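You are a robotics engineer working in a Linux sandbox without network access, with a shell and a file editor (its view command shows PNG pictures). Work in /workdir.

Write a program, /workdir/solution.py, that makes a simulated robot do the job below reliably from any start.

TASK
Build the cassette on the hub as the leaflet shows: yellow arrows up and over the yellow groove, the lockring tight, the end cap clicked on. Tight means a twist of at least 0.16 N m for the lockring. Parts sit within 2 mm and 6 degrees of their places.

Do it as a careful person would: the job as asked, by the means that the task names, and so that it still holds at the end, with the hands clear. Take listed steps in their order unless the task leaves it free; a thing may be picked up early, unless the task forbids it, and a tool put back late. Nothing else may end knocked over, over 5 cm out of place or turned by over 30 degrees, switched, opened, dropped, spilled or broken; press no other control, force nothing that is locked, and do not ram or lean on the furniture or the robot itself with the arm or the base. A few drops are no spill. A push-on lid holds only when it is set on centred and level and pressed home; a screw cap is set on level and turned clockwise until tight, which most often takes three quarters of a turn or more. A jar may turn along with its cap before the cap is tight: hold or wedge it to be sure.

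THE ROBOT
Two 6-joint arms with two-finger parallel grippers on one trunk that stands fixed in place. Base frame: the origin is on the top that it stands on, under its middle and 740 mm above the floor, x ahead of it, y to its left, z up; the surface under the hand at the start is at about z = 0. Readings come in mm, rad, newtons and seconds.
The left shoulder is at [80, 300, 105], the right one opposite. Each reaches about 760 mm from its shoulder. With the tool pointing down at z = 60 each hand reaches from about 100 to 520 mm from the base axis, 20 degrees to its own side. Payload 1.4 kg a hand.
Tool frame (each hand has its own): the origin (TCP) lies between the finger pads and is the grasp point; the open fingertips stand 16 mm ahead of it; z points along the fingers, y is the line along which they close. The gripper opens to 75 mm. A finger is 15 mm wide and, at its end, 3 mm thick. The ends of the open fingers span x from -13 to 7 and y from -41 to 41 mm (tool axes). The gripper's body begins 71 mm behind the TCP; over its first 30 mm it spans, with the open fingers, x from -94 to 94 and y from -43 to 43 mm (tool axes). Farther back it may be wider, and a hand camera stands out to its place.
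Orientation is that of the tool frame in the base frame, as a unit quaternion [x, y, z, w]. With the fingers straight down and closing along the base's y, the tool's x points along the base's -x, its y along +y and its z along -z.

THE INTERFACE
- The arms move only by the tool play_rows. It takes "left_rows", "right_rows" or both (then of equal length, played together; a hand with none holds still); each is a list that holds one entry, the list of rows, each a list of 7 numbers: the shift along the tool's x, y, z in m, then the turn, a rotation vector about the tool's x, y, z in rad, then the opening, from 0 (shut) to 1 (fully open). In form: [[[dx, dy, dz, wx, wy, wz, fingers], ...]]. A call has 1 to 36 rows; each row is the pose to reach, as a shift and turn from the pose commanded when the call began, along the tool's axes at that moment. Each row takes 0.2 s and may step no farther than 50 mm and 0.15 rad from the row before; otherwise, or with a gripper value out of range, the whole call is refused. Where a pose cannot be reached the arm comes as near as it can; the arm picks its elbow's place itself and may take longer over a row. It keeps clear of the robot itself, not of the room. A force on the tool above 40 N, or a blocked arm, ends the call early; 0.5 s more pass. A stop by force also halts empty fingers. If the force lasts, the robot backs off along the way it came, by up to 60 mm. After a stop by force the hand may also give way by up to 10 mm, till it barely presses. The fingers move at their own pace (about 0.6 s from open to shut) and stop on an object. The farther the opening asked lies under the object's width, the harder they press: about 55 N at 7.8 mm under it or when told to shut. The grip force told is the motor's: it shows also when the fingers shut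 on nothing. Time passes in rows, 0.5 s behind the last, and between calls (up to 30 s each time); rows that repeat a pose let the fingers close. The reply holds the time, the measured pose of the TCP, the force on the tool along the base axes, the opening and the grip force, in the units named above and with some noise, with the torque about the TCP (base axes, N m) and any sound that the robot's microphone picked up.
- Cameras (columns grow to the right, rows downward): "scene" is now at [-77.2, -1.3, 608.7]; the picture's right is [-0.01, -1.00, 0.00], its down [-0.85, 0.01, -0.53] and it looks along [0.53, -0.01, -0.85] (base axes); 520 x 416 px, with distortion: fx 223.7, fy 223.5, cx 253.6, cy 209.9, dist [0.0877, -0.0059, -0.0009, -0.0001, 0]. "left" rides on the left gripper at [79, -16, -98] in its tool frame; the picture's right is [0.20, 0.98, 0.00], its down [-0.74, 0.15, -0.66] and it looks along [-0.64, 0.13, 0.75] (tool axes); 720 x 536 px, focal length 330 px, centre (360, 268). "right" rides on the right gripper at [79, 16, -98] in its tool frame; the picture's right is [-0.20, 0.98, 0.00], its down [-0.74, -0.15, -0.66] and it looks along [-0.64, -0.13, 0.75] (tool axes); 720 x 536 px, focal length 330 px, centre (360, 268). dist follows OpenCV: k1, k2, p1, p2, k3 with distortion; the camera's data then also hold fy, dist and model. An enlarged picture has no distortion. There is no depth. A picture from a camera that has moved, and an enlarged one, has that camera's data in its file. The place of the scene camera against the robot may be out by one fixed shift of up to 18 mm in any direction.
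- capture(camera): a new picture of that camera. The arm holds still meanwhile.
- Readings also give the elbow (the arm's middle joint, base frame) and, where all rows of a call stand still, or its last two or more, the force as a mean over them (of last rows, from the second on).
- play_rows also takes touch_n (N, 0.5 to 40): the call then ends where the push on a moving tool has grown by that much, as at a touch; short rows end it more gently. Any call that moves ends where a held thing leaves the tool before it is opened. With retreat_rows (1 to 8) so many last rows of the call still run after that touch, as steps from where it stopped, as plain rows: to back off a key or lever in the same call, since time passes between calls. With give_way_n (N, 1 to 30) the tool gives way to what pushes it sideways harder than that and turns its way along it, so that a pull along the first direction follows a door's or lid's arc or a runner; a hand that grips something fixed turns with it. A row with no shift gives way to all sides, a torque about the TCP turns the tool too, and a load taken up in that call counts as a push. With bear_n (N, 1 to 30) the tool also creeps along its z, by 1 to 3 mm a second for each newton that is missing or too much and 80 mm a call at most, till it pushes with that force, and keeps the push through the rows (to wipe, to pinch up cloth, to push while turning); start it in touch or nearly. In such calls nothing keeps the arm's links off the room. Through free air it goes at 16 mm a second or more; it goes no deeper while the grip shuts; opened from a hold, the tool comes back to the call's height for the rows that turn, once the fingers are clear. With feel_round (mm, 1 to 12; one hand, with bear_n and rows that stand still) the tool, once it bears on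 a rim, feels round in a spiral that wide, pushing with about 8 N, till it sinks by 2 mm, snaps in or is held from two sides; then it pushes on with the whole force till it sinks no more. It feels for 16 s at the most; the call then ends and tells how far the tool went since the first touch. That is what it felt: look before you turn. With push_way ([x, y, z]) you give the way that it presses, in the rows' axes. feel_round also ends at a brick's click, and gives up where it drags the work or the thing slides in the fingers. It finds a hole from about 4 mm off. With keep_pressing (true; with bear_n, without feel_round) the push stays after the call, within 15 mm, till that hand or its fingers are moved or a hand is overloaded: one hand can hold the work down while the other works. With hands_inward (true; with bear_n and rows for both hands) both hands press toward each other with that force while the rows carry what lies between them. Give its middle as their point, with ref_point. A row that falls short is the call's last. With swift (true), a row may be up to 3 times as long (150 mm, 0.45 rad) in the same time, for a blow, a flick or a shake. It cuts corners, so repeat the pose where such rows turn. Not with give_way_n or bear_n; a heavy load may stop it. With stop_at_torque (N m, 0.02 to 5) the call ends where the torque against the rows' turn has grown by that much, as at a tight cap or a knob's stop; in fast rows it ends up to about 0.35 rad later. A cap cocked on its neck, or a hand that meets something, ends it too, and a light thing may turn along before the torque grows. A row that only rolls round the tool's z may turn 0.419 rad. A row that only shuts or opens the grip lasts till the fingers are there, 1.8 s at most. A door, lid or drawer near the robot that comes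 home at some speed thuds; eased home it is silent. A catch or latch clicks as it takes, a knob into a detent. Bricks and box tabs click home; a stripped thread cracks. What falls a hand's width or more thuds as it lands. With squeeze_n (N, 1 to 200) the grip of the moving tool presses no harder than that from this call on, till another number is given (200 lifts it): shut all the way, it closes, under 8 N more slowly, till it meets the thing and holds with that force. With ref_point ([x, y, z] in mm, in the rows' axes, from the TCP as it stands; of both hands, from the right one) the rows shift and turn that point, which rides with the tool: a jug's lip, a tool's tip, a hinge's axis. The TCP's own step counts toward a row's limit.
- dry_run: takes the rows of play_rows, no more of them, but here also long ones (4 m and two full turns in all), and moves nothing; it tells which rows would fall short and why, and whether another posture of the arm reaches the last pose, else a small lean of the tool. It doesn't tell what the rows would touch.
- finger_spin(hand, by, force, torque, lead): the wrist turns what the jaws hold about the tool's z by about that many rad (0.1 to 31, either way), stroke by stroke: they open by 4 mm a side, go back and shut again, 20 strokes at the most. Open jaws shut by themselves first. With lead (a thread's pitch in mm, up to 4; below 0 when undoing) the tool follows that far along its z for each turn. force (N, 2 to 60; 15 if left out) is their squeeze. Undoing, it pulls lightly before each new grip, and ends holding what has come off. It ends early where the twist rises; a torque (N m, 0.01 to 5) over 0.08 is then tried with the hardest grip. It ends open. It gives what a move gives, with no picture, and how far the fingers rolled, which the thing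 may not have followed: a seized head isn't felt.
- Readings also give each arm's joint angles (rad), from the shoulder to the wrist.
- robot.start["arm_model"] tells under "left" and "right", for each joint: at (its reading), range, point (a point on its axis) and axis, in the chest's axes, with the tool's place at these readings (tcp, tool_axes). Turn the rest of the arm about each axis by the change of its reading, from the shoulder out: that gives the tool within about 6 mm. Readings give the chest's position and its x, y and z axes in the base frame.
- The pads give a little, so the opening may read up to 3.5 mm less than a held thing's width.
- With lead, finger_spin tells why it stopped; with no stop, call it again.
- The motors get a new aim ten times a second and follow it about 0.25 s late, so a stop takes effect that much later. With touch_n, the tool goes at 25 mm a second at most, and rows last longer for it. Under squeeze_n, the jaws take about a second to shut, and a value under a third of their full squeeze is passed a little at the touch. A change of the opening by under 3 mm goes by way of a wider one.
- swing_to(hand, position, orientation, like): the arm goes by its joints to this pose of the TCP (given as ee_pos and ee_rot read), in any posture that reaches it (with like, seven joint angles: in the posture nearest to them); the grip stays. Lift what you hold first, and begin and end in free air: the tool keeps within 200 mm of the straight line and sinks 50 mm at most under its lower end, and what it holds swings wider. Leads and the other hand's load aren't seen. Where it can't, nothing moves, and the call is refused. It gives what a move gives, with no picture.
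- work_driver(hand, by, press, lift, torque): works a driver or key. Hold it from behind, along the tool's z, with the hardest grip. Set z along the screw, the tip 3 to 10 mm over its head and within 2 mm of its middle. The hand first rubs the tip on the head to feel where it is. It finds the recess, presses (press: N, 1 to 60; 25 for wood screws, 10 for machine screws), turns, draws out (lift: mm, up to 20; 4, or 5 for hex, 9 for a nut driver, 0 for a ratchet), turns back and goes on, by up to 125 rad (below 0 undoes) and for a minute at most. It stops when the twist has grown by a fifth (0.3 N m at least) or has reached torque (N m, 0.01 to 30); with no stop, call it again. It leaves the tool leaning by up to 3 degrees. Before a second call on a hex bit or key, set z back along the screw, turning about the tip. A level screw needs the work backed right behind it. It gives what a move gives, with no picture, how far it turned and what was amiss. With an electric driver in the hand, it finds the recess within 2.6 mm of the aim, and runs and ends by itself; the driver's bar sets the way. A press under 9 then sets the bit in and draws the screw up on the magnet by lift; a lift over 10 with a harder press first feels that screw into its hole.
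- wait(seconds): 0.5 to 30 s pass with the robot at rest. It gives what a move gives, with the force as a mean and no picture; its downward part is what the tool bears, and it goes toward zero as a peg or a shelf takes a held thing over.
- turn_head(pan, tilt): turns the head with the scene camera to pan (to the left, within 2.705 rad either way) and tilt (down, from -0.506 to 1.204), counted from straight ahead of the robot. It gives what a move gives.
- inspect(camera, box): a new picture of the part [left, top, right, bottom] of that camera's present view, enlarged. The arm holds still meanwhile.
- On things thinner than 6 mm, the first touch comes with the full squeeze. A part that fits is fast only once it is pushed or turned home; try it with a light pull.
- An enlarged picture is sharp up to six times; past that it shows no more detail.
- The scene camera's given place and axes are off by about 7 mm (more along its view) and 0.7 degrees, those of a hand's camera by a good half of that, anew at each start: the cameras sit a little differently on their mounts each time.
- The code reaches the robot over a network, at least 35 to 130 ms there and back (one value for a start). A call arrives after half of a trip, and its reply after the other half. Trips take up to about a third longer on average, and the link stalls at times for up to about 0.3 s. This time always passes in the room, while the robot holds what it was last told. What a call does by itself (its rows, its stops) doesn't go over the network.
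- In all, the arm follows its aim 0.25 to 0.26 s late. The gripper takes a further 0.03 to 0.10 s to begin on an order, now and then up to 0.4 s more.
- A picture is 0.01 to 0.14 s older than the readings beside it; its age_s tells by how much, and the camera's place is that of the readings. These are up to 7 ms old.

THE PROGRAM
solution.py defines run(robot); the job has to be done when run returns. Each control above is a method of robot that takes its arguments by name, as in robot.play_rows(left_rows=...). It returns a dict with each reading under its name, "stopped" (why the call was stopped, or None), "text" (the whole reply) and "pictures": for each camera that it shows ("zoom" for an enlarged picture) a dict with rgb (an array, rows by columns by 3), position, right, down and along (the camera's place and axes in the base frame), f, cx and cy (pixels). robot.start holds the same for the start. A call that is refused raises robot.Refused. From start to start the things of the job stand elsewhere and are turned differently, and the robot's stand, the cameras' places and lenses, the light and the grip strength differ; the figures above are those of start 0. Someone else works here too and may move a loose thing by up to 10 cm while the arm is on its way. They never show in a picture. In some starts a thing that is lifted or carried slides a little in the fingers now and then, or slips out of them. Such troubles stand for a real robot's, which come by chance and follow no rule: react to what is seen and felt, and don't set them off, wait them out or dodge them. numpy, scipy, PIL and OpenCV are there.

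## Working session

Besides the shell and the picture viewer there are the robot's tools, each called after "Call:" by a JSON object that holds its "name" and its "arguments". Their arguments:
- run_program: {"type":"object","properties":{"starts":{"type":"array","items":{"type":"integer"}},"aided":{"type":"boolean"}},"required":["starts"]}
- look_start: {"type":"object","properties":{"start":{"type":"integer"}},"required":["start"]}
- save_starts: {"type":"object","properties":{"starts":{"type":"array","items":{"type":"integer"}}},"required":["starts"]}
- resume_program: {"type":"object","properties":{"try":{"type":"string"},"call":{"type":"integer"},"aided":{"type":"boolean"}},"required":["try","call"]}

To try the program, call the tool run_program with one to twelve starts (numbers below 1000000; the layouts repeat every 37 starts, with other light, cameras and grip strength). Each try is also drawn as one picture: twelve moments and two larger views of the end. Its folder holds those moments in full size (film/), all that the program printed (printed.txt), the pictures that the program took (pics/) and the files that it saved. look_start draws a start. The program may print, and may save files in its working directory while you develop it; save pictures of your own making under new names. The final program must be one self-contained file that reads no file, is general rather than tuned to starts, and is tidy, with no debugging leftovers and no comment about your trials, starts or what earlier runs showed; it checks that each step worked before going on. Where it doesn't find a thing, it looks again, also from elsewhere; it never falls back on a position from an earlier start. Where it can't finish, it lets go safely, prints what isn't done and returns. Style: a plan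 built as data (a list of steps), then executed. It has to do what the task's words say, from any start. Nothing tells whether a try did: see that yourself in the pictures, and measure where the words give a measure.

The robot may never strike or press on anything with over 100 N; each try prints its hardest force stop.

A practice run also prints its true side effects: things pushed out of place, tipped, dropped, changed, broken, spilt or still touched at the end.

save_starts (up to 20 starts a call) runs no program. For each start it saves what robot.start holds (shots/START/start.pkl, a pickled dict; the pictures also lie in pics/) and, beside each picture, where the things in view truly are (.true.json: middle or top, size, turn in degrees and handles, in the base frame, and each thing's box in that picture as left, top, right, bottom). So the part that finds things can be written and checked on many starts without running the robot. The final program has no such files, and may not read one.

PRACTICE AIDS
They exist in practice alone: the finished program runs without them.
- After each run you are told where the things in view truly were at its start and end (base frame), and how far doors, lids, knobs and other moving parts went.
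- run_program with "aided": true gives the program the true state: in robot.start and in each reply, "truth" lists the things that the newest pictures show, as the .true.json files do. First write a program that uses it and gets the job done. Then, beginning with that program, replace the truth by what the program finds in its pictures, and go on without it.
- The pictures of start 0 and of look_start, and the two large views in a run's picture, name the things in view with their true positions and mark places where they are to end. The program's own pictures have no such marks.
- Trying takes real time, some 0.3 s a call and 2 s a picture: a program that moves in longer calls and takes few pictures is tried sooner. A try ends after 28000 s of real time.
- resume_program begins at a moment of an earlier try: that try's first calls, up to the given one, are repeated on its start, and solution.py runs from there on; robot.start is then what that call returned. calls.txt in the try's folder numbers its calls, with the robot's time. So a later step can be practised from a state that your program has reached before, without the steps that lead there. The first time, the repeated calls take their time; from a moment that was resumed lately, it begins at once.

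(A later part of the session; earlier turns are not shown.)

```bash
cd /workdir; sed -n 1,260p src/i_handling.py
```

```text
# ------------------------------------------------------------------------------------ handling

SEAT_TURN = rz(180)


def joint_rating(first, second):
    """Ratings of all pairs; the worse of the two counts most."""
    return np.minimum(first[:, None], second) + 0.2 * (first[:, None] + second)


def alike(part, grips):
    """Which grips can stand in for each other: a round part may be set down with another turn."""
    return np.eye(len(grips.styles), dtype=bool) if part.shape.teeth else grips.styles[:, None] == grips.styles


def only_best(ratings, within):
    return np.where(ratings > ratings.max() - within, ratings, -np.inf)


class Handling(Survey):
    """Takes parts and carries them."""

    def go(self, arm, goal, opening=None, ignore=()):
        """Travels, and lets the other arm make way if need be."""
        q = goal if goal.ndim == 1 else arm.solve(goal)[0]
        try:
            if self.clearance(arm, q[None], opening, ignore)[0] < min(15, self.clearance(arm, q[None], opening, ignore, [])[0]):
                raise Trouble("the other arm is in the way")
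            self.route(arm, q, max(arm.width, opening or 0), ignore)
        except Trouble:
            self.other(arm).travel(RESTING)
        arm.travel(q, opening, ignore)

    def carrier(self, part):
        return next((arm for arm in self.arms if arm.held is part), None)

    def withdraw(self):
        """Takes the hands out of close quarters after something went wrong: an empty one backs off, a full one rises."""
        for arm in sorted(self.arms, key=lambda arm: bool(arm.held)):
            here = arm.pose()
            rise = np.clip(self.over_hub(22)[2, 3] - arm.held.pose()[2, 3], 10, 60) if arm.held else 0
            goal = shift(0, 0, rise) @ here if arm.held else here @ shift(0, 0, -30)
            poses = np.array([between(here, goal, share) for share in (0, 0.5, 0.75, 1)])
            q, room = arm.solve(poses)
            gaps = self.clearance(arm, q)
            best = np.where(room > 0.01, gaps, -np.inf).argmax()
            if gaps[0] < 15 and best:
                if not arm.held:
                    arm.fingers_to(max(arm.opening, arm.width + 4))
                arm.glide(poses[best], 6)

    # ---- choosing grips

    def rate(self, arm, poses, width, ignore, needed):
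        """How good each of some ways is. A way is a column of tool poses; each row has to keep the
        distance in needed. A way that cannot be gone gets minus infinity."""
        q, room = arm.solve(poses)
        room = room.min(0)
        able = np.flatnonzero(room > 0.05)
        rating = np.full(len(room), -np.inf)
        if len(able):
            spare = np.min([self.clearance(arm, row[able], width, ignore, []) - least for row, least in zip(q, needed)], 0)
            rating[able] = np.where(spare > 0, np.sqrt(np.minimum(room[able] / 0.4, 1)) + 0.7 * np.sqrt(np.clip(spare / 15, 0, 1)), -np.inf)
        return rating

    def rate_picks(self, arm, part, grips, here=None):
        """Ratings of grips for taking a part from where it is, or from another pose. The table
        cannot be higher there than the part's lowest point."""
        here, shape = part.pose() if here is None else here, part.shape
        lowest = here[2, 3] + min(0, shape.height * here[2, 2]) - shape.radius * norm(here[:2, 2])
        here = shift(0, 0, np.clip(self.table.pose()[2, 3] - lowest, 0, 5)) @ here
        poses = np.array([here @ grips.poses, here @ grips.backed_off(20), shift(0, 0, 30) @ here @ grips.poses])
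        rating = self.rate(arm, poses, grips.opening, (part, self.holder(part)), (1.5, 8, 8)) - grips.costs
        if not grips.pinch:
            swayed = np.array([poses[0] @ ry(tilt) for tilt in (-5, 5)])
            rating -= 0.3 * np.isinf(self.rate(arm, swayed, grips.opening, (part, self.holder(part)), (0, 0)))
        return rating

    def holder(self, part):
        return part.parent if part.parent in self.fixtures else None

    def over_hub(self, height):
        return self.hub.pose() @ shift(0, 0, height) @ SEAT_TURN

    def on_hub(self):
        return [thing for thing in self.things if self.hub in (thing, thing.parent)]

    def rate_places(self, arm, part, grips):
        low = part.shape.entry - 7
        poses = np.array([self.over_hub(low) @ grips.poses, self.over_hub(28) @ grips.poses,
                          self.over_hub(low) @ grips.backed_off(15)])
        rating = self.rate(arm, poses, grips.opening, self.on_hub(), (5, 10, 8)) - grips.costs
        if grips.pinch:
            for height in np.linspace(self.stack_top() + 4, low, 3, endpoint=False):
                deep = self.over_hub(height) @ grips.poses
                rating -= 0.17 * np.isinf(self.rate(arm, deep[None], 6, self.on_hub() + [self.stand], (2,)))
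        if part.shape.threaded:
            able = np.isfinite(rating).reshape(36, -1)
            sweep = np.cumprod([np.roll(able, k, 0) for k in range(1, 13)], 0).sum(0).ravel()
            rating = np.where(sweep > 2, 0.5 * rating + 0.08 * sweep, -np.inf)
        return rating

    def stack(self):
        """The sprockets and spacers on the hub, lowest first."""
        return sorted((part for part in self.parts.values() if part.parent is self.hub and not part.shape.colour),
                      key=lambda part: part.value[2, 3])

    def stack_top(self):
        return sum(part.shape.height for part in self.stack()) - 36.2

    def choose(self, part, grips, picks, places):
        """The rating of the best grip for both taking a part and setting it down, and its number for each."""
        ratings = np.where(alike(part, grips), joint_rating(picks, places), -np.inf)
        return ratings.max(), *np.unravel_index(ratings.argmax(), ratings.shape)

    def poses_in_air(self):
        """Random poses in the free room between the arms."""
        poses = shifts(*self.random.uniform((220, -220, 180), (420, 160, 340), (8000, 3)).T)
        poses[:, :3, :3] = Rotation.from_quat(self.random.normal(size=(len(poses), 4))).as_matrix()
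        return poses

    def meeting(self, giver, part, ours, offered, theirs, wanted):
        """The best way to pass a part to the other hand, by the ratings of the grips for each: the
        two grips and the pose of the part, or None."""
        taker = self.other(giver)
        first, second = (np.flatnonzero(np.isfinite(rating)) for rating in (offered, wanted))
        if not len(first) or not len(second):
            return None
        (these, radii), (those, sizes) = giver.hand_balls(ours.opening), taker.hand_balls(theirs.opening)
        needed = radii + 0.035 * norm(these) + (sizes + 0.035 * norm(those))[:, None] + 1
        those = apply(theirs.poses[second], those)
        gaps = np.array([(distances(those, balls) - needed).min((1, 2)) for balls in apply(ours.poses[first], these)])
        worth = np.where(gaps > 0, joint_rating(offered[first], wanted[second]) + 0.04 * np.minimum(gaps, 12), -np.inf)
        poses, best = self.poses_in_air(), (-np.inf, None)
        for k in np.argsort(-worth - 0.2 * self.random.random(worth.shape), None)[:min(20, np.isfinite(worth).sum())]:
            i, j = first[k // len(second)], second[k % len(second)]
            able = poses[giver.solve(poses @ ours.poses[i])[1] > 0.12]
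            (q, room), (p, space) = (arm.solve(np.array([able @ grip.poses, able @ grip.backed_off(20)]))
                                     for arm, grip in ((giver, ours[i]), (taker, theirs[j])))
            room = np.minimum(room.min(0), space.min(0))
            for n in np.argsort(-room)[:12]:
                rating = worth.flat[k] + np.sqrt(np.clip(room[n] / 0.4, 0, 1))
                if (room[n] > 0.12 and rating > best[0]
                        and self.clearance(giver, q[:, n], ours.opening, (part,), []).min() > 30
                        and self.clearance(taker, p[:, n], theirs.opening, (part,), []).min() > 30
                        and (self.clearance(taker, p[:, n], theirs.opening, (part,), q[:1, n]) > (2, 12)).all()):
                    best = rating, (ours[i], theirs[j], able[n])
        return best[1]

    def relay(self, giver, part, ours, offered):
        """Meetings that bring a part into a good grip for the hub. Where the hands would be in each
        other's way, they pass it to and fro by pinches, about a third of a turn further each time."""
        finals, pinches, meetings = placing_grips(part.shape), pinch_grips(part.shape), []
        places = np.array([np.where(alike(part, finals), self.rate_places(arm, part, finals), -np.inf).max(1) for arm in self.arms])
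        places = dict(zip(self.arms, only_best(places, 0.4)))
        for _ in range(5 * np.isfinite(offered).any()):
            taker = self.other(giver)
            last = self.meeting(giver, part, ours, offered, finals, places[taker])
            if last:
                return meetings + [last]
            off = np.abs(wrap(pinches.sides() - ours.sides()[offered.argmax()] - 120))
            further = np.where(off < 75, 1.5 - pinches.costs - (off - 12).clip(0) / 30, -np.inf)
            meetings.append(self.meeting(giver, part, ours, offered, pinches, further))
            if not meetings[-1]:
                break
            giver, ours, offered = taker, meetings[-1][1][None], np.array([1.5])
        return []

    # ---- looking

    def look_round(self, arm):
        """Places a hand against the fixtures."""
        return self.fit([self.picture(arm.camera)], self.fixtures)

    def close_up(self, camera, part):
        margin = 6 + 2 * norm(part.doubt(camera)[:3])
        return self.picture(camera, apply(part.pose(), (0, 0, part.shape.height / 2)), part.shape.radius + margin)

    def tinted(self, picture, part):
        """Whether a part's colour shows where the part is believed to be."""
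        shape = part.shape
        body = apply(part.pose(), np.vstack([level(circle(0.85 * shape.radius, 20)[0], z * shape.height) for z in (0.5, 0.7, 0.9)]))
        body = body[~self.hidden(body, picture.camera.pose()[:3, 3], part)]
        return len(body) > 0 and picture.sample(picture.colour(shape.colour), picture.project(body)).mean() > 0.4

    def recognise(self, picture, part):
        """Fits a part to a picture if its edges and its colour are there."""
        kept = self.belief.keep()
        if self.fit([picture], list(filter(None, (part, self.holder(part)))), {part: 0.34}):
            if not part.shape.colour or self.tinted(picture, part):
                return True
        self.belief.restore(kept)
        return False

    def spot(self, arm, part):
        """Finds a part in a close picture, though it may have moved a little."""
        picture = self.close_up(arm.camera, part)
        for doubt in (0.2, 1.5, 4):
            part.loosen(spread(doubt, np.multiply(1.5 * doubt, (1, 1, 0.5 * bool(part.shape.teeth)))))
            if self.recognise(picture, part):
                return
        raise Missing(part)

    def read_arrow(self, picture, part):
        """Finds a sprocket and its arrow."""
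        turns, middle = np.arange(-180.0, 180), part.shape.spots[0][1].mean(0)
        for _ in range(3):
            fitted = self.recognise(picture, part)
            poses = part.pose() @ rz(turns)
            hidden = self.hidden(apply(poses, middle[None])[:, 0], picture.camera.pose()[:3, 3], part)
            scores = self.scan(picture, part.shape, poses) * ~hidden
            near = wrap(turns - turns[scores.argmax()])
            if scores.max() < 0.4 or scores[np.abs(near) > 25].max() > 0.7 * scores.max():
                return False
            turn = wrap(turns[scores.argmax()] + np.average(near, weights=scores ** 4 * (np.abs(near) < 25)))
            if fitted and abs(turn) < 5:
                part.unread = False
                return True
            part.value = part.value @ rz(turn)
            part.loosen(spread(0.3, (0, 0, 3)))
        return False

    def nearer_arm(self, point):
        return min(self.arms, key=lambda arm: norm(point[:2] - (60, -300 * arm.side)))

    def study(self, left):
        """Reads the arrows of some sprockets, from as few places as will do."""
        for attempt in range(len(left) + 3):
            if not left:
                return
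            middle = np.mean([part.pose()[:3, 3] for part in (left if attempt == 0 else left[:1])], 0)
            arm = self.nearer_arm(middle)
            way = left[0].pose()[:3, 2] + (-0.3, 0, 0.9) + self.random.normal(size=3) * 0.1 * min(attempt, 3)
            self.go(arm, self.viewpoint(arm, middle, 270 if attempt == 0 else 200, way), SLIT)
            self.look_round(arm)
            left = [part for part in left
                    if not (arm.camera.shows(part.pose()[:3, 3]) and self.read_arrow(self.close_up(arm.camera, part), part))]

    def read_in_hand(self, arm, part):
        """Shows a held sprocket to the head's camera, one face after the other, until its arrow is read."""
        eye = self.scene.pose()[:3, 3]
        for _ in range(6):
            part.turn_over(spread(1.2, 2.5))
            poses = self.poses_in_air()
            q, room = arm.solve(poses @ inv(part.value))
            facing = (poses[:, :3, 2] * unit(eye - poses[:, :3, 3])).sum(1).clip(None, 0.85) * (room > 0.15)
            some = np.argsort(-facing)[:60]
            hidden = [arm.hides(apply(poses[k], level(circle(21, 12)[0], 0)), eye, q[k]).mean() for k in some]
            best = some[(facing[some] - hidden - 2 * (self.clearance(arm, q[some], others=[]) < 30)).argmax()]
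            self.other(arm).travel(RESTING)
            arm.travel(q[best])
            self.look_round(arm)
            if self.read_arrow(self.close_up(self.scene, part), part):
                return
        raise Trouble(f"the arrow of the {part.name} is not in sight")

    # ---- taking
```

```bash
cd /workdir; sed -n 260,441p src/i_handling.py
```

```text
    def grasp(self, arm, part, grip):
        """Closes on a part from a little way off."""
        self.look_round(arm)
        self.spot(arm, part)
        near = grip.backed_off(-3 if grip.pinch else 3)
        arm.glide(part.pose() @ near, 6)
        self.spot(arm, part)
        arm.settle(part.pose() @ near, 3, 2, tries=2)
        arm.glide(part.pose() @ grip.poses, 5)
        for attempt in range(3):
            if attempt:
                arm.fingers_to(grip.opening)
            arm.settle(part.pose() @ grip.poses, 1.6 if grip.pinch else 1.0, 1.2, tries=3)
            if grip.kind == "edge":
                arm.glide(part.pose() @ shift(0, 0, -11) @ grip.poses, 2)
            arm.fingers_to(0, squeeze_n=grip.squeeze)
            if abs((inv(part.pose()) @ arm.pose() - grip.poses)[2, 3]) < grip.play:
                break
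        if abs(arm.width - grip.width + 1) > (6 if grip.kind == "edge" else 3):
            arm.fingers_to(grip.opening)
            arm.glide(part.pose() @ grip.backed_off(20), 6)
            raise Missing(part)

    def clasp(self, arm, part, grip):
        """Lets a part ride with a hand, centred between its pads."""
        ideal, believed = inv(grip.poses), inv(arm.pose()) @ part.pose()
        turn = offset(ideal, believed)[3:] * ([0, 0, 1] if grip.pinch else [1, 1, 0])
        value = ideal @ frame(turn=turn)
        value[[0, 2], 3] = believed[[0, 2], 3]
        yaw = 2.5 * bool(part.shape.teeth)
        part.put(arm.tool, value, spread((1.5, 1.5, 0.5), (0.8, 0.8, yaw)) if grip.pinch else spread(1.0, (2.5, 2.5, yaw)))
        arm.held, arm.hold = part, grip

    def approach(self, arm, part, grip, travel):
        """Goes to a little way off a grip. A hand that is to pinch first rolls aside, to see the face."""
        goal = arm.solve(part.pose() @ grip.backed_off(20))[0]
        if grip.pinch:
            views = goal + np.outer([-0.7, -0.5, 0.5, 0.7], np.eye(6)[5])
            sight = np.abs((inv(part.pose()) @ forward(arm.side, views) @ arm.camera.value)[:, 2, 3])
            sight *= (arm.solve(forward(arm.side, views))[1] > 0.02) & (self.clearance(arm, views, grip.opening, (part,)) > 8)
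            if sight.any():
                travel(arm, views[sight.argmax()], grip.opening, (part,))
                self.look_round(arm)
                self.spot(arm, part)
        travel(arm, part.pose() @ grip.backed_off(20), grip.opening, (part,))

    def take(self, arm, part, grip):
        self.approach(arm, part, grip, self.go)
        self.grasp(arm, part, grip)
        self.clasp(arm, part, grip)
        arm.glide(shift(0, 0, 30) @ arm.pose(), 6)

    def hand_over(self, part, pick, place, pose):
        giver = self.carrier(part)
        taker = self.other(giver)
        self.go(giver, pose @ inv(part.value))
        self.look_round(giver)
        self.spot(giver, part)
        self.approach(taker, part, place, Arm.travel)
        self.grasp(taker, part, place)
        self.clasp(taker, part, place)
        giver.held = None
        giver.fingers_to(pick.opening)
        giver.glide(giver.pose() @ shift(0, 0, -pick.entry - 25), 8)

    def pass_on(self, part, meetings=()):
        """Passes a held part from hand to hand until the grip suits the hub. Where no meetings are
        given, or one has failed, they are planned from the grip as it is."""
        for _ in range(3):
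            arm = self.carrier(part)
            try:
                meetings = meetings or self.relay(arm, part, arm.hold.like(inv(part.value)[None]), np.array([1.5]))
                for meeting in meetings:
                    self.hand_over(part, *meeting)
            except Trouble:
                if not self.carrier(part):
                    raise
                self.withdraw()
                meetings = ()
            if meetings:
                if not part.shape.teeth:
                    arm = self.carrier(part)
                    turns = arm.hold.like(rz(np.arange(0, 360, 10)) @ arm.hold.poses)
                    part.value = part.value @ rz(-10 * self.rate_places(arm, part, turns).argmax())
                return
        raise Trouble(f"the {part.name} cannot be brought into a good grip")

    def fetch(self, part):
        """Gets a part into a hand that can set it on the hub. Returns False if it lies too awkwardly."""
        grips = placing_grips(part.shape)
        picks = {arm: self.rate_picks(arm, part, grips) for arm in self.arms}
        choices = {arm: self.choose(part, grips, picks[arm], self.rate_places(arm, part, grips)) for arm in self.arms}
        arm = max(self.arms, key=lambda arm: choices[arm][0] + 0.1 * arm.side)
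        rating, pick, place = choices[arm]
        if rating < 0.95 and grips.pinch:
            relays = {giver: self.relay(giver, part, grips, offered)
                      for giver, offered in zip(self.arms, only_best(np.array(list(picks.values())), 0.5))}
            giver = min(self.arms, key=lambda arm: len(relays[arm]) or np.inf)
            if relays[giver] and rating < 1.1 - 0.15 * len(relays[giver]):
                self.take(giver, part, relays[giver][0][0])
                self.pass_on(part, relays[giver])
                return True
        if np.isfinite(rating):
            self.take(arm, part, grips[pick])
            part.value = part.value @ grips.poses[pick] @ inv(grips.poses[place])
        return np.isfinite(rating)

    def scoop(self, part):
        """Takes a sprocket or a spacer that lies anyhow with the grip that has most room, and passes it on."""
        offers = []
        for grips in (edge_grips(part.shape), pinch_grips(part.shape), placing_grips(part.shape)):
            fingers = apply(part.pose() @ grips.poses, [(-1.5, side * (grips.opening / 2 + 2), 8) for side in (-1, 1)])
            room = self.room_at(fingers.reshape(-1, 3), part).reshape(-1, 2).min(1)
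            offers += [(self.rate_picks(arm, part, grips) + 0.05 * room.clip(0, 11), arm, grips) for arm in self.arms]
        ratings, arm, grips = max(offers, key=lambda offer: offer[0].max())
        if np.isinf(ratings.max()):
            raise Missing(part, "is out of reach")
        self.take(arm, part, grips[(ratings + 0.1 * self.random.random(len(ratings))).argmax()])
        self.spot(arm, part)
        if part.unread:
            self.read_in_hand(arm, part)
        self.pass_on(part)

    # ---- putting aside

    def room_at(self, points, part):
        """How far points are from all things but one part."""
        return np.min([block_distance(apply(inv(thing.pose()), points), np.array(thing.shape.bulk)) for thing in self.things
                       if thing.shape.bulk and thing is not part and not thing.lost], 0)

    def free_spot(self, part):
        """A place on the table between the arms with room around it."""
        spots = level(grid(np.arange(150, 400, 10), np.arange(-240, 60, 10)), self.table.pose()[2, 3])
        room = np.minimum(self.room_at(spots, part), norm(spots[:, :2] - self.hub.pose()[:2, 3]) - 90)
        return shift(*spots[(np.minimum(room, 65) - 0.1 * norm(spots[:, :2] - (220, -100))).argmax()])

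    def set_down(self, part, spot):
        arm = self.carrier(part)
        self.go(arm, shift(0, 0, 30) @ spot @ inv(part.value))
        self.look_round(arm)
        self.recognise(self.close_up(arm.camera, part), part)
        arm.glide(shift(0, 0, 6) @ spot @ inv(part.value), 5)
        arm.settle(shift(0, 0, 4) @ spot, 2.5, 3, part.value, 2)
        arm.glide(shift(0, 0, -1) @ spot @ inv(part.value), 2)
        arm.held = None
        arm.fingers_to(arm.hold.opening)
        part.put(self.table, inv(self.table.pose()) @ shift(*part.pose()[:2, 3], self.table.pose()[2, 3]), spread((3, 3, 1), (1, 1, 0)))
        arm.glide(shift(0, 0, 10) @ arm.pose() @ shift(0, 0, -25 - arm.hold.entry * arm.hold.pinch), 6)

    def put_aside(self, arm):
        """Lays down what a hand holds, as flat as the grip allows. It has to be found again."""
        part = arm.held
        turn, tilt, spin, gap = grid(np.arange(0, 360, 30), np.arange(0, 181, 20), np.arange(0, 360, 30), (1, 7)).T
        upright, slope = polar(1, tilt).T
        spots = self.free_spot(part) @ shifts(0, 0, gap + part.shape.radius * slope - part.shape.height * upright.clip(None, 0))
        spots = spots @ rz(turn) @ ry(tilt) @ rz(spin)
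        tools = np.array([spots, shift(0, 0, 30) @ spots]) @ inv(part.value)
        ratings = self.rate(arm, tools, arm.hold.opening, (part,), (2, 8)) - 2 * slope - gap / 15
        if np.isinf(ratings.max()):
            raise Trouble(f"there is no place to lay the {part.name} down")
        self.set_down(part, spots[ratings.argmax()])
        part.lost, part.unread = True, bool(part.shape.teeth)

    def stand_up(self, part):
        """Stands the lockring or the end cap upright at a free spot. If it has to be turned over, it changes hands."""
        spot, tops, unders = self.free_spot(part), placing_grips(part.shape), underside_grips(part.shape)
        settings = {arm: self.rate_picks(arm, part, tops, spot) for arm in self.arms}
        (rating, pick, place), arm = max(((self.choose(part, tops, self.rate_picks(arm, part, tops), settings[arm]), arm)
                                          for arm in self.arms), key=lambda choice: choice[0][0])
        if np.isfinite(rating):
            self.take(arm, part, tops[pick])
            part.value = part.value @ tops.poses[pick] @ inv(tops.poses[place])
            return self.set_down(part, spot)
        offers = [(self.rate_picks(arm, part, grips), arm, grips) for arm in self.arms for grips in (unders, tops)]
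        for picks, arm, grips in sorted(offers, key=lambda offer: -offer[0].max()):
            meeting = self.meeting(arm, part, grips, picks, tops, settings[self.other(arm)])
            if meeting:
                self.take(arm, part, meeting[0])
                self.hand_over(part, *meeting)
                return self.set_down(part, spot)
        raise Missing(part, "is out of reach")
```

```bash
cd /workdir; cat src/j_stacking.py src/k_finding.py
```

```text
# ------------------------------------------------------------------------------------ stacking

STIR = np.array([(*polar(min(0.3 + k / 12, (25 - k) / 4), 72 * k), -max(1, k - 20)) for k in range(1, 25)])


class Stacking(Handling):
    """Sets parts on the hub."""

    def error(self, part, height=0.0):
        """Shift (mm) and turn (degrees) of a part from its place at a height over the hub."""
        error = offset(self.over_hub(height), part.pose())
        return error[:3], np.degrees(error[3:]) * [1, 1, bool(part.shape.teeth)]

    def height(self, part):
        return self.error(part)[0][2]

    def post_watch(self, arm, tools, radius):
        """Brings the free hand's camera to where it sees the other hand work in some poses. If
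        there is no room for it, the head's camera watches."""
        watcher, ways, top = self.other(arm), arm.solve(np.array(tools))[0], self.hub.pose()[:3, 3]
        own = unit((tools[0] @ arm.camera.value)[:3, 3] - top)
        home = unit(links(watcher.side, watcher.tool.q)[0, :3, 3] - top)
        way = unit(np.r_[home[:2] - 0.5 * own[:2], 0]) * (0.5 if radius > SMALL else 1.0) + (0, 0, 1)
        try:
            self.go(watcher, self.viewpoint(watcher, top, 165, way, 15, ways), SLIT)
            self.look_round(watcher)
            self.watchers = [watcher.camera, arm.camera]
        except Trouble:
            watcher.travel(RESTING)
            self.watchers = [self.scene, arm.camera]

    def hub_pictures(self, part, cameras):
        middle = (self.hub.pose()[:3, 3] + apply(part.pose(), (0, 0, part.shape.height / 2))) / 2
        return [self.picture(camera, middle, np.clip(part.shape.radius + 6, 26, 42)) for camera in cameras]

    def watch(self, part, slip=0.0, both=True):
        """Measures a part against the hub; it may have slipped in the fingers by about slip."""
        part.loosen(spread(0.1 + slip, np.multiply(0.2 + 3 * slip, (1, 1, bool(part.shape.teeth)))))
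        pictures = self.hub_pictures(part, self.watchers[:1 + (both or self.scene in self.watchers)])
        for doubt in (0, 2, 5):
            part.loosen(spread(doubt, np.multiply(2 * doubt, (1, 1, bool(part.shape.teeth)))))
            if self.fit(pictures, [part, self.hub], {part: 0.38}):
                return
        raise Missing(part)

    def bring(self, arm, part):
        """Carries a part to a little above the hub."""
        entry = part.shape.entry
        self.post_watch(arm, [self.over_hub(height) @ inv(part.value) for height in (0, 40, entry - 20)], part.shape.radius)
        self.go(arm, self.over_hub(28) @ inv(part.value))
        self.look_round(arm)
        self.watch(part)

    def finger_floor(self, arm, part):
        """The height of a part, held by its rim, at which the finger tips meet the sprocket below."""
        tips = apply(inv(part.value), [(x, side * arm.width / 2, z) for x, z in FINGER_CORNERS for side in (-1, 1)])
        return self.stack_top() - SPACER * (not self.stack()[-1].shape.teeth) - tips[:, 2].min()

    def deep_enough(self, arm, part):
        """The height down to which a part has to be worked before it is let go."""
        if part.shape.colour or arm.hold.pinch:
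            return part.shape.engaged
        return max(part.shape.engaged, self.stack_top() + 0.7, self.finger_floor(arm, part) + 0.8)

    def thread(self, arm, part):
        """Works a part onto the hub: lines it up, sets it on and stirs it under a light push."""
        entry = part.shape.entry
        arm.glide(self.over_hub(19) @ inv(part.value), 5)
        arm.settle(self.over_hub(19), 2.5, 1.5, part.value, 2)
        if entry < 10:
            arm.glide(self.over_hub(entry + 6) @ inv(part.value), 5)
        for attempt in range(6):
            for look in range(3):
                self.watch(part, 0.3 * bool(attempt), attempt > 0 and look == 0)
                move, turn = self.error(part, entry + 5)
                if norm(move[:2]) < 1.4 and abs(move[2]) < 3 and norm(turn) < 1.5:
                    break
                arm.settle(self.over_hub(entry + 5), 0.8, 1.0, part.value, 2)
            hover, start, point = arm.aim, part.pose(), self.hub.pose()[:3, 3]
            goal = self.over_hub(entry - 2.5) @ rz((0, 0, 1, -1, 2, -2)[attempt])
            aims = arm.aims_for([between(start, goal, k) @ inv(part.value) for k in (0.3, 0.6, 0.85, 1)])
            touch = aims[-1]
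            arm.play(np.vstack([aims, touch + arm.lean([(0, 0, -1), (0, 0, -2.5)], point)]))
            for forces in (None, STIR):
                if forces is not None:
                    arm.play(touch + arm.lean(forces, point))
                excess = self.height(part) - self.deep_enough(arm, part)
                if excess > -1.2:
                    self.watch(part, 0.3, excess < 1.2)
                move, turn = self.error(part)
                if move[2] < self.deep_enough(arm, part) and norm(move[:2]) < (2.5 if move[2] < entry - 3 else 0.9):
                    return
            arm.play(arm.ramp(arm.aim, hover, 5))
            arm.glide(self.over_hub(entry + 7) @ inv(part.value), 4)
        raise Trouble(f"the {part.name} does not go on the hub")

    def way_down(self, arm, part):
        """Tool poses that carry a pinched sprocket down the splines and then draw the fingers off
        it, low enough that it cannot wedge. There are none if the grip does not allow it."""
        seat, held, radius = self.stack_top(), inv(part.value), part.shape.radius
        below, best = max([0] + [other.shape.radius for other in self.stack()[-2:]]), (500, [])
        for aside in (0, 25, -25, 50, -50):
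            tools = shifts(*np.outer(np.arange(0, 90, 4), apply(rz(aside), held[:3, 2]) * (-1, -1, 0)).T) @ held
            tips = norm(apply(tools, [(x, 0, 16) for x in (-7, -2, 4)])[..., :2]).min(-1)
            tools, tips = tools[tips < radius + 22], tips[tips < radius + 22]
            if not 18.7 < tips[0] < radius - 6 or tips.min() < 18.7:
                continue
            heights, raised = seat + 0.5 + 0.25 * (below - tips - 12).clip(0) + 0.7 * (tips - radius - 5).clip(0), 0
            for _ in range(30):
                poses = self.over_hub(0) @ shifts(0, 0, heights + raised) @ tools
                q, room = arm.solve(poses)
                blocked = (self.clearance(arm, q, 6, self.on_hub() + [part, self.stand], []) < 1) | (room < 0.02)
                raised = raised + blocked
                if not blocked.any():
                    best = min(best, (raised[tips < radius].sum() + abs(aside), poses), key=lambda choice: choice[0])
                    break
        return best[1]

    def let_down(self, arm, part):
        """Slides a part down as far as the fingers can follow and lets it go."""
        seat, grip = self.stack_top(), arm.hold
        if grip.pinch:
            low, *away = list(self.way_down(arm, part)) or [arm.pose(), arm.pose() @ shift(0, 0, -grip.entry - 12)]
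        else:
            low = self.over_hub(max(seat, self.finger_floor(arm, part) - 1)) @ inv(part.value)
        if low[2, 3] < arm.pose()[2, 3] - 1:
            arm.glide(low, 4)
        if low[2, 3] < arm.pose()[2, 3] - 2.5:
            arm.play(arm.aim + arm.lean(np.c_[polar(1, 90 * np.arange(8)), np.full(8, -1.5)], self.hub.pose()[:3, 3]))
        arm.held = None
        arm.fingers_to(grip.width + (3.2 if grip.pinch else 10))
        self.expect_seated(part)
        if grip.pinch:
            arm.play(arm.aims_for(away))
        else:
            arm.glide(shift(0, 0, 30) @ arm.pose(), 8)

    def expect_seated(self, part):
        sigma = spread((0.2, 0.2, 0.25), (0.3, 0.3, 1.2 * bool(part.shape.teeth)))
        part.put(self.hub, shift(0, 0, self.stack_top()) @ SEAT_TURN, sigma)

    def seated(self, part, camera, mm):
        """Whether a part lies within some mm of its seat, a sprocket with its tabs in the grooves."""
        place, (picture,) = part.value, self.hub_pictures(part, [camera])
        kept = self.belief.keep()
        if self.fit([picture], [part, self.hub], {part: 0.38}):
            error = offset(place, part.value)
            if abs(error[2]) < mm and norm(error[3:5]) < mm / 27:
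                return True
        self.belief.restore(kept)
        return False

    def press(self, part, gap, newtons):
        """Presses a part on the hub down with the finger tips, which stand a gap apart."""
        grips, top = rim_grips(ring_shape(gap / 2, part.shape.height), (0,), (15, 27, 42)), self.hub.pose()[:3, 3]
        tools = np.array([self.over_hub(height) @ grips.poses for height in (self.height(part), 20)])
        ratings = {arm: self.rate(arm, tools, gap, self.on_hub(), (3, 8)) - grips.costs + 0.3 * self.random.random(len(grips.costs))
                   for arm in self.arms}
        arm = max(self.arms, key=lambda arm: ratings[arm].max())
        low, high = tools[:, ratings[arm].argmax()]
        self.go(arm, high, gap)
        self.look_round(arm)
        self.fit(self.hub_pictures(part, [arm.camera]), [self.hub], {self.hub: 0.35})
        arm.settle(high, 0.8, 1.0, tries=4)
        above = arm.aim
        arm.glide(low, 4)
        arm.play(arm.aim + arm.lean(np.vstack([STIR[::2] * (1, 1, 2), np.linspace((0, 0, -3), (0, 0, -newtons), 8)]), top))
        arm.play(arm.ramp(arm.aim, above, 10))
        self.watchers = [arm.camera, self.scene]


# ------------------------------------------------------------------------------------- finding

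class Finding(Stacking):
    """Finds parts that lie loose."""

    def ground_at(self, point):
        """What lies under a point: the table or a base plate, and the height of its top."""
        for plate in (self.stand, self.tray, self.rack):
            if (np.abs(apply(inv(plate.pose()), point)[:2]) < plate.shape.bulk[0][3:5]).all():
                return plate, apply(plate.pose(), (0, 0, PLATE))[2]
        return self.table, self.table.pose()[2, 3]

    def on_bench(self, points):
        x, y, _ = apply(inv(self.stand.pose()), points).T
        return (points[..., 0] > 20) & (x < 290) & (y > -560) & (y < 400)

    def blobs(self, picture, part):
        """Poses at which a patch of the part's colour and about its size shows, likeliest first."""
        shape, eye, found = part.shape, picture.camera.pose()[:3, 3], []
        mask = cv2.morphologyEx((picture.colour(shape.colour) > 0.5).astype(np.uint8), cv2.MORPH_CLOSE, np.ones((3, 3)))
        _, _, stats, middles = cv2.connectedComponentsWithStats(mask)
        for area, pixel in zip(stats[1:, 4], middles[1:]):
            point = picture.ground(pixel, self.table.pose()[2, 3] + shape.height / 2)
            point = picture.ground(pixel, self.ground_at(point)[1] + shape.height / 2)
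            seen = apply(inv(picture.camera.pose()), point)
            share = area * (seen[2] / picture.focal) ** 2 * seen[2] / norm(seen) / (3 * shape.radius ** 2)
            arrow = norm(apply(inv(self.stand.pose()), point)[:2] - (-33, 0)) < 7 and share < 0.6
            if seen[2] > 0 and 0.15 < share < 2.5 and self.on_bench(point) and not arrow and not self.hidden(point[None], eye, part)[0]:
                found.append((abs(np.log(share)), shift(*point - (0, 0, shape.height / 2))))
        return [pose for _, pose in sorted(found, key=lambda entry: entry[0])]

    def tracing(self, picture, point):
        sights = [Sight(picture, thing, self.hidden) for thing in self.things if thing.shape.walls and not thing.lost]
        return Tracing(picture, point, self.covered(picture, point[2], [self.leaflet]), sights, self.table.pose()[2, 3])

    def rings(self, picture, part):
        """Poses at which the edges of a sprocket or a spacer show, likeliest first."""
        tracing, found = self.tracing(picture, picture.ground(picture.size / 2, PLATE)), []
        points = picture.ground(grid(*(np.arange(0, size, max(2, 2.5 * tracing.zoom)) for size in picture.size)), PLATE)
        points = points[self.on_bench(points)]
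        slopes, turns = np.array([(0, 0)] + [(slope, turn) for slope in (28, 60) for turn in range(0, 360, 90)]).T
        tilts = rz(turns) @ ry(slopes)
        poses = shifts(*points.T) @ tilts[:, None]
        sights = unit(picture.camera.pose()[:3, 3] - points)
        scores = np.array([tracing.rate(circle(BORE, 20), some, 2.5) for some in poses])
        scores *= (1 - slopes / 220)[:, None] * (tilts[:, :3, 2] @ sights.T > 0.45)
        for _ in range(min(10, len(points))):
            tilt, k = np.unravel_index(scores.argmax(), scores.shape)
            raised = sights[k] / sights[k, 2] * part.shape.radius * np.sin(np.radians(slopes[tilt]))
            found.append(trace(tracing, part.shape, shift(*raised) @ poses[tilt, k], self.random))
            scores[:, norm(points - points[k]) < 14] = -1
        return [pose for score, pose in sorted(found, key=lambda entry: -entry[0]) if score > 0.27]

    def candidates(self, picture, part):
        return self.blobs(picture, part) if part.shape.colour else self.rings(picture, part)

    def guesses(self, picture, part, seed):
        """Ways in which a part may lie near a seed pose: the pose, its doubt and a bonus for the likelier ones."""
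        shape, toothed = part.shape, bool(part.shape.teeth)
        if shape.colour:
            middle, down = shift(*apply(seed, (0, 0, shape.height / 2))), shift(0, 0, -shape.height / 2)
            lying = shift(*picture.ground(picture.project(middle[:3, 3]), self.ground_at(middle[:3, 3])[1] + shape.radius))
            return ([(middle @ turn @ down, spread(4, (3, 3, 0)), 0.03) for turn in (np.eye(4), rx(180))]
                    + [(middle @ rz(yaw) @ ry(25) @ down, spread(5, (14, 14, 0)), 0) for yaw in range(0, 360, 90)]
                    + [(lying @ rz(yaw) @ ry(90) @ down, spread((3, 4, 4), (10, 4, 0)), 0) for yaw in range(0, 360, 20)])
        _, pose = trace(self.tracing(picture, seed[:3, 3]), shape, seed, self.random)
        collar = (shape.height - SHEET) * toothed
        below = picture.ground(picture.project(pose[:3, 3]), self.ground_at(pose[:3, 3])[1] - collar / 2)
        flat = shift(*below) @ hinge(2, np.arctan2(pose[1, 0], pose[0, 0]))
        return [(seed, spread(1.5, (3, 3, 3 * toothed)), 0), (pose, spread(2, (5, 5, 3 * toothed)), 0),
                (flat, spread((2, 2, 0.4 + collar / 2), (0.5, 0.5, 3 * toothed)), 0.04)]

    def mind_groove(self, picture, part):
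        """The groove round the end cap is near its top. If it shows near the foot, the cap lies the other way round."""
        eye, heights = apply(inv(part.pose()), picture.camera.pose()[:3, 3]), np.arange(2.3, 4, 0.1)
        side = polar(part.shape.radius, np.degrees(np.arctan2(eye[1], eye[0])) + np.arange(-45, 46, 3))
        lines = np.array([[[level(side, z + beside) for z in end] for end in (heights, 16 - heights)] for beside in (-0.9, 0, 0.9)])
        below, on, above = picture.sample(picture.tone.sum(2), picture.project(apply(part.pose(), lines))).mean(-1)
        foot, top = np.abs(below + above - 2 * on).max(1)
        if foot > 2 * top + 0.8:
            part.put(part.parent, part.value @ shift(0, 0, part.shape.height) @ rx(180), spread(1.5, (2, 2, 0)))
            self.recognise(picture, part)

    def identify(self, arm, part, seed):
        """Tries the ways in which a part may lie against a close picture."""
        picture = self.picture(arm.camera, apply(seed, (0, 0, part.shape.height / 2)), part.shape.radius + 14)
        kept, last, best = self.belief.keep(), part.pose(), (0.38 if part.shape.colour else 0.45, None)
        for pose, sigma, bonus in self.guesses(picture, part, seed):
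            part.put(self.table, inv(self.table.pose()) @ pose, sigma)
            if self.recognise(picture, part) and self.quality[part] + bonus > best[0]:
                if part.shape.colour or abs(unit(apply(inv(part.pose()), arm.camera.pose()[:3, 3]))[2]) > 0.35:
                    best = self.quality[part] + bonus, self.belief.keep()
            self.belief.restore(kept)
        if best[1]:
            self.belief.restore(best[1])
            moved = (np.abs(offset(last, part.pose())) > spread(3, 4)).any()
            part.lost, part.unread = False, part.unread or moved and bool(part.shape.teeth)
            if part is self.parts["end cap"]:
                self.mind_groove(picture, part)
            if part.unread:
                if apply(inv(part.pose()), arm.camera.pose()[:3, 3])[2] < 0:
                    part.turn_over(spread(1, 2))
                self.read_arrow(picture, part)

    def open_side(self, point):
        """The direction from which a point near the hub is best seen."""
        away = np.r_[point[:2] - self.hub.pose()[:2, 3], 0]
        return unit(away) * np.clip(1 - norm(away) / 160, 0, 1) * (norm(away) > 20) + (0, 0, 1)

    def examine(self, part, seeds):
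        """Has a close look at some poses that lie together, and at what else shows around them."""
        point, face = seeds[0][:3, 3], seeds[0][:3, 2]
        arm = self.nearer_arm(point + (0, -60, 0))
        way = self.open_side(point) + (-0.3, 0, 0) + (0 if part.shape.colour else 0.7 * face * (1, 1, 0))
        try:
            self.go(arm, self.viewpoint(arm, point, 190, way + 0.15 * self.random.normal(size=3)), SLIT)
        except Trouble:
            return
        picture = self.picture(arm.camera)
        self.fit([picture], self.fixtures)
        for seed in [seed for seed in self.candidates(picture, part) if norm(seed[:2, 3] - point[:2]) < 130][:3] + seeds:
            if part.lost:
                self.identify(arm, part, seed)

    def overviews(self, part):
        """Pictures of the bench: from the head first, then from the hands wherever nothing was seen yet."""
        stand = self.stand.pose()
        unseen = apply(stand, level(grid(np.arange(-270, 271, 15), np.arange(-540, 381, 15)), PLATE + 6))
        behind = apply(inv(self.leaflet.parent.pose()), unseen)
        unseen = unseen[((behind[:, 0] < 0) | (np.abs(behind[:, 1]) > LEAFLET[0] / 2)) & (self.room_at(unseen, part) > 5)]
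        for arm in self.arms:
            arm.travel(RESTING)
        for k in range(18):
            if k < 3:
                picture = self.picture(self.scene, apply(stand, (0, (0, -330, 250)[k], 0)), 240)
            else:
                wanted = np.exp(-0.5 * norm((unseen - stand[:3, 3] - (0, -80, 0)) / (150, 300, 1e3)) ** 2)
                point = unseen[(np.exp(-0.5 * (distances(unseen, unseen) / 60) ** 2) @ wanted).argmax()]
                unseen, arm = unseen[norm(unseen - point) > 25], self.nearer_arm(point + (0, -60, 0))
                try:
                    self.go(arm, self.viewpoint(arm, point, 300, self.open_side(point)), SLIT)
                except Trouble:
                    continue
                picture = self.picture(arm.camera)
                self.fit([picture], self.fixtures)
            eye = picture.camera.pose()
            near = (apply(inv(eye), unseen)[:, 2] > 50) & (norm(unseen - eye[:3, 3]) < 1.8 * picture.focal)
            unseen = unseen[~(near & picture.inside(picture.project(unseen), 15) & ~self.hidden(unseen, eye[:3, 3], part))]
            yield picture
            if len(unseen) < 3:
                return

    def find(self, part):
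        """Looks for a part until it is recognised from near by: first where it last was, then all over the bench."""
        seeds, seen, part.lost = [part.pose()], part.parent, True
        part.attach(self.table, spread(0, 0))
        if norm(self.error(part)[0]) < 80:
            seeds += [self.over_hub(part.shape.entry), self.over_hub(self.stack_top())]
        if seen:
            self.examine(part, seeds)
        for picture in self.overviews(part) if part.lost else ():
            for seed in self.candidates(picture, part)[:3]:
                self.examine(part, [seed])
                if not part.lost:
                    return
        if part.lost:
            raise Trouble(f"the {part.name} is not to be found")
```

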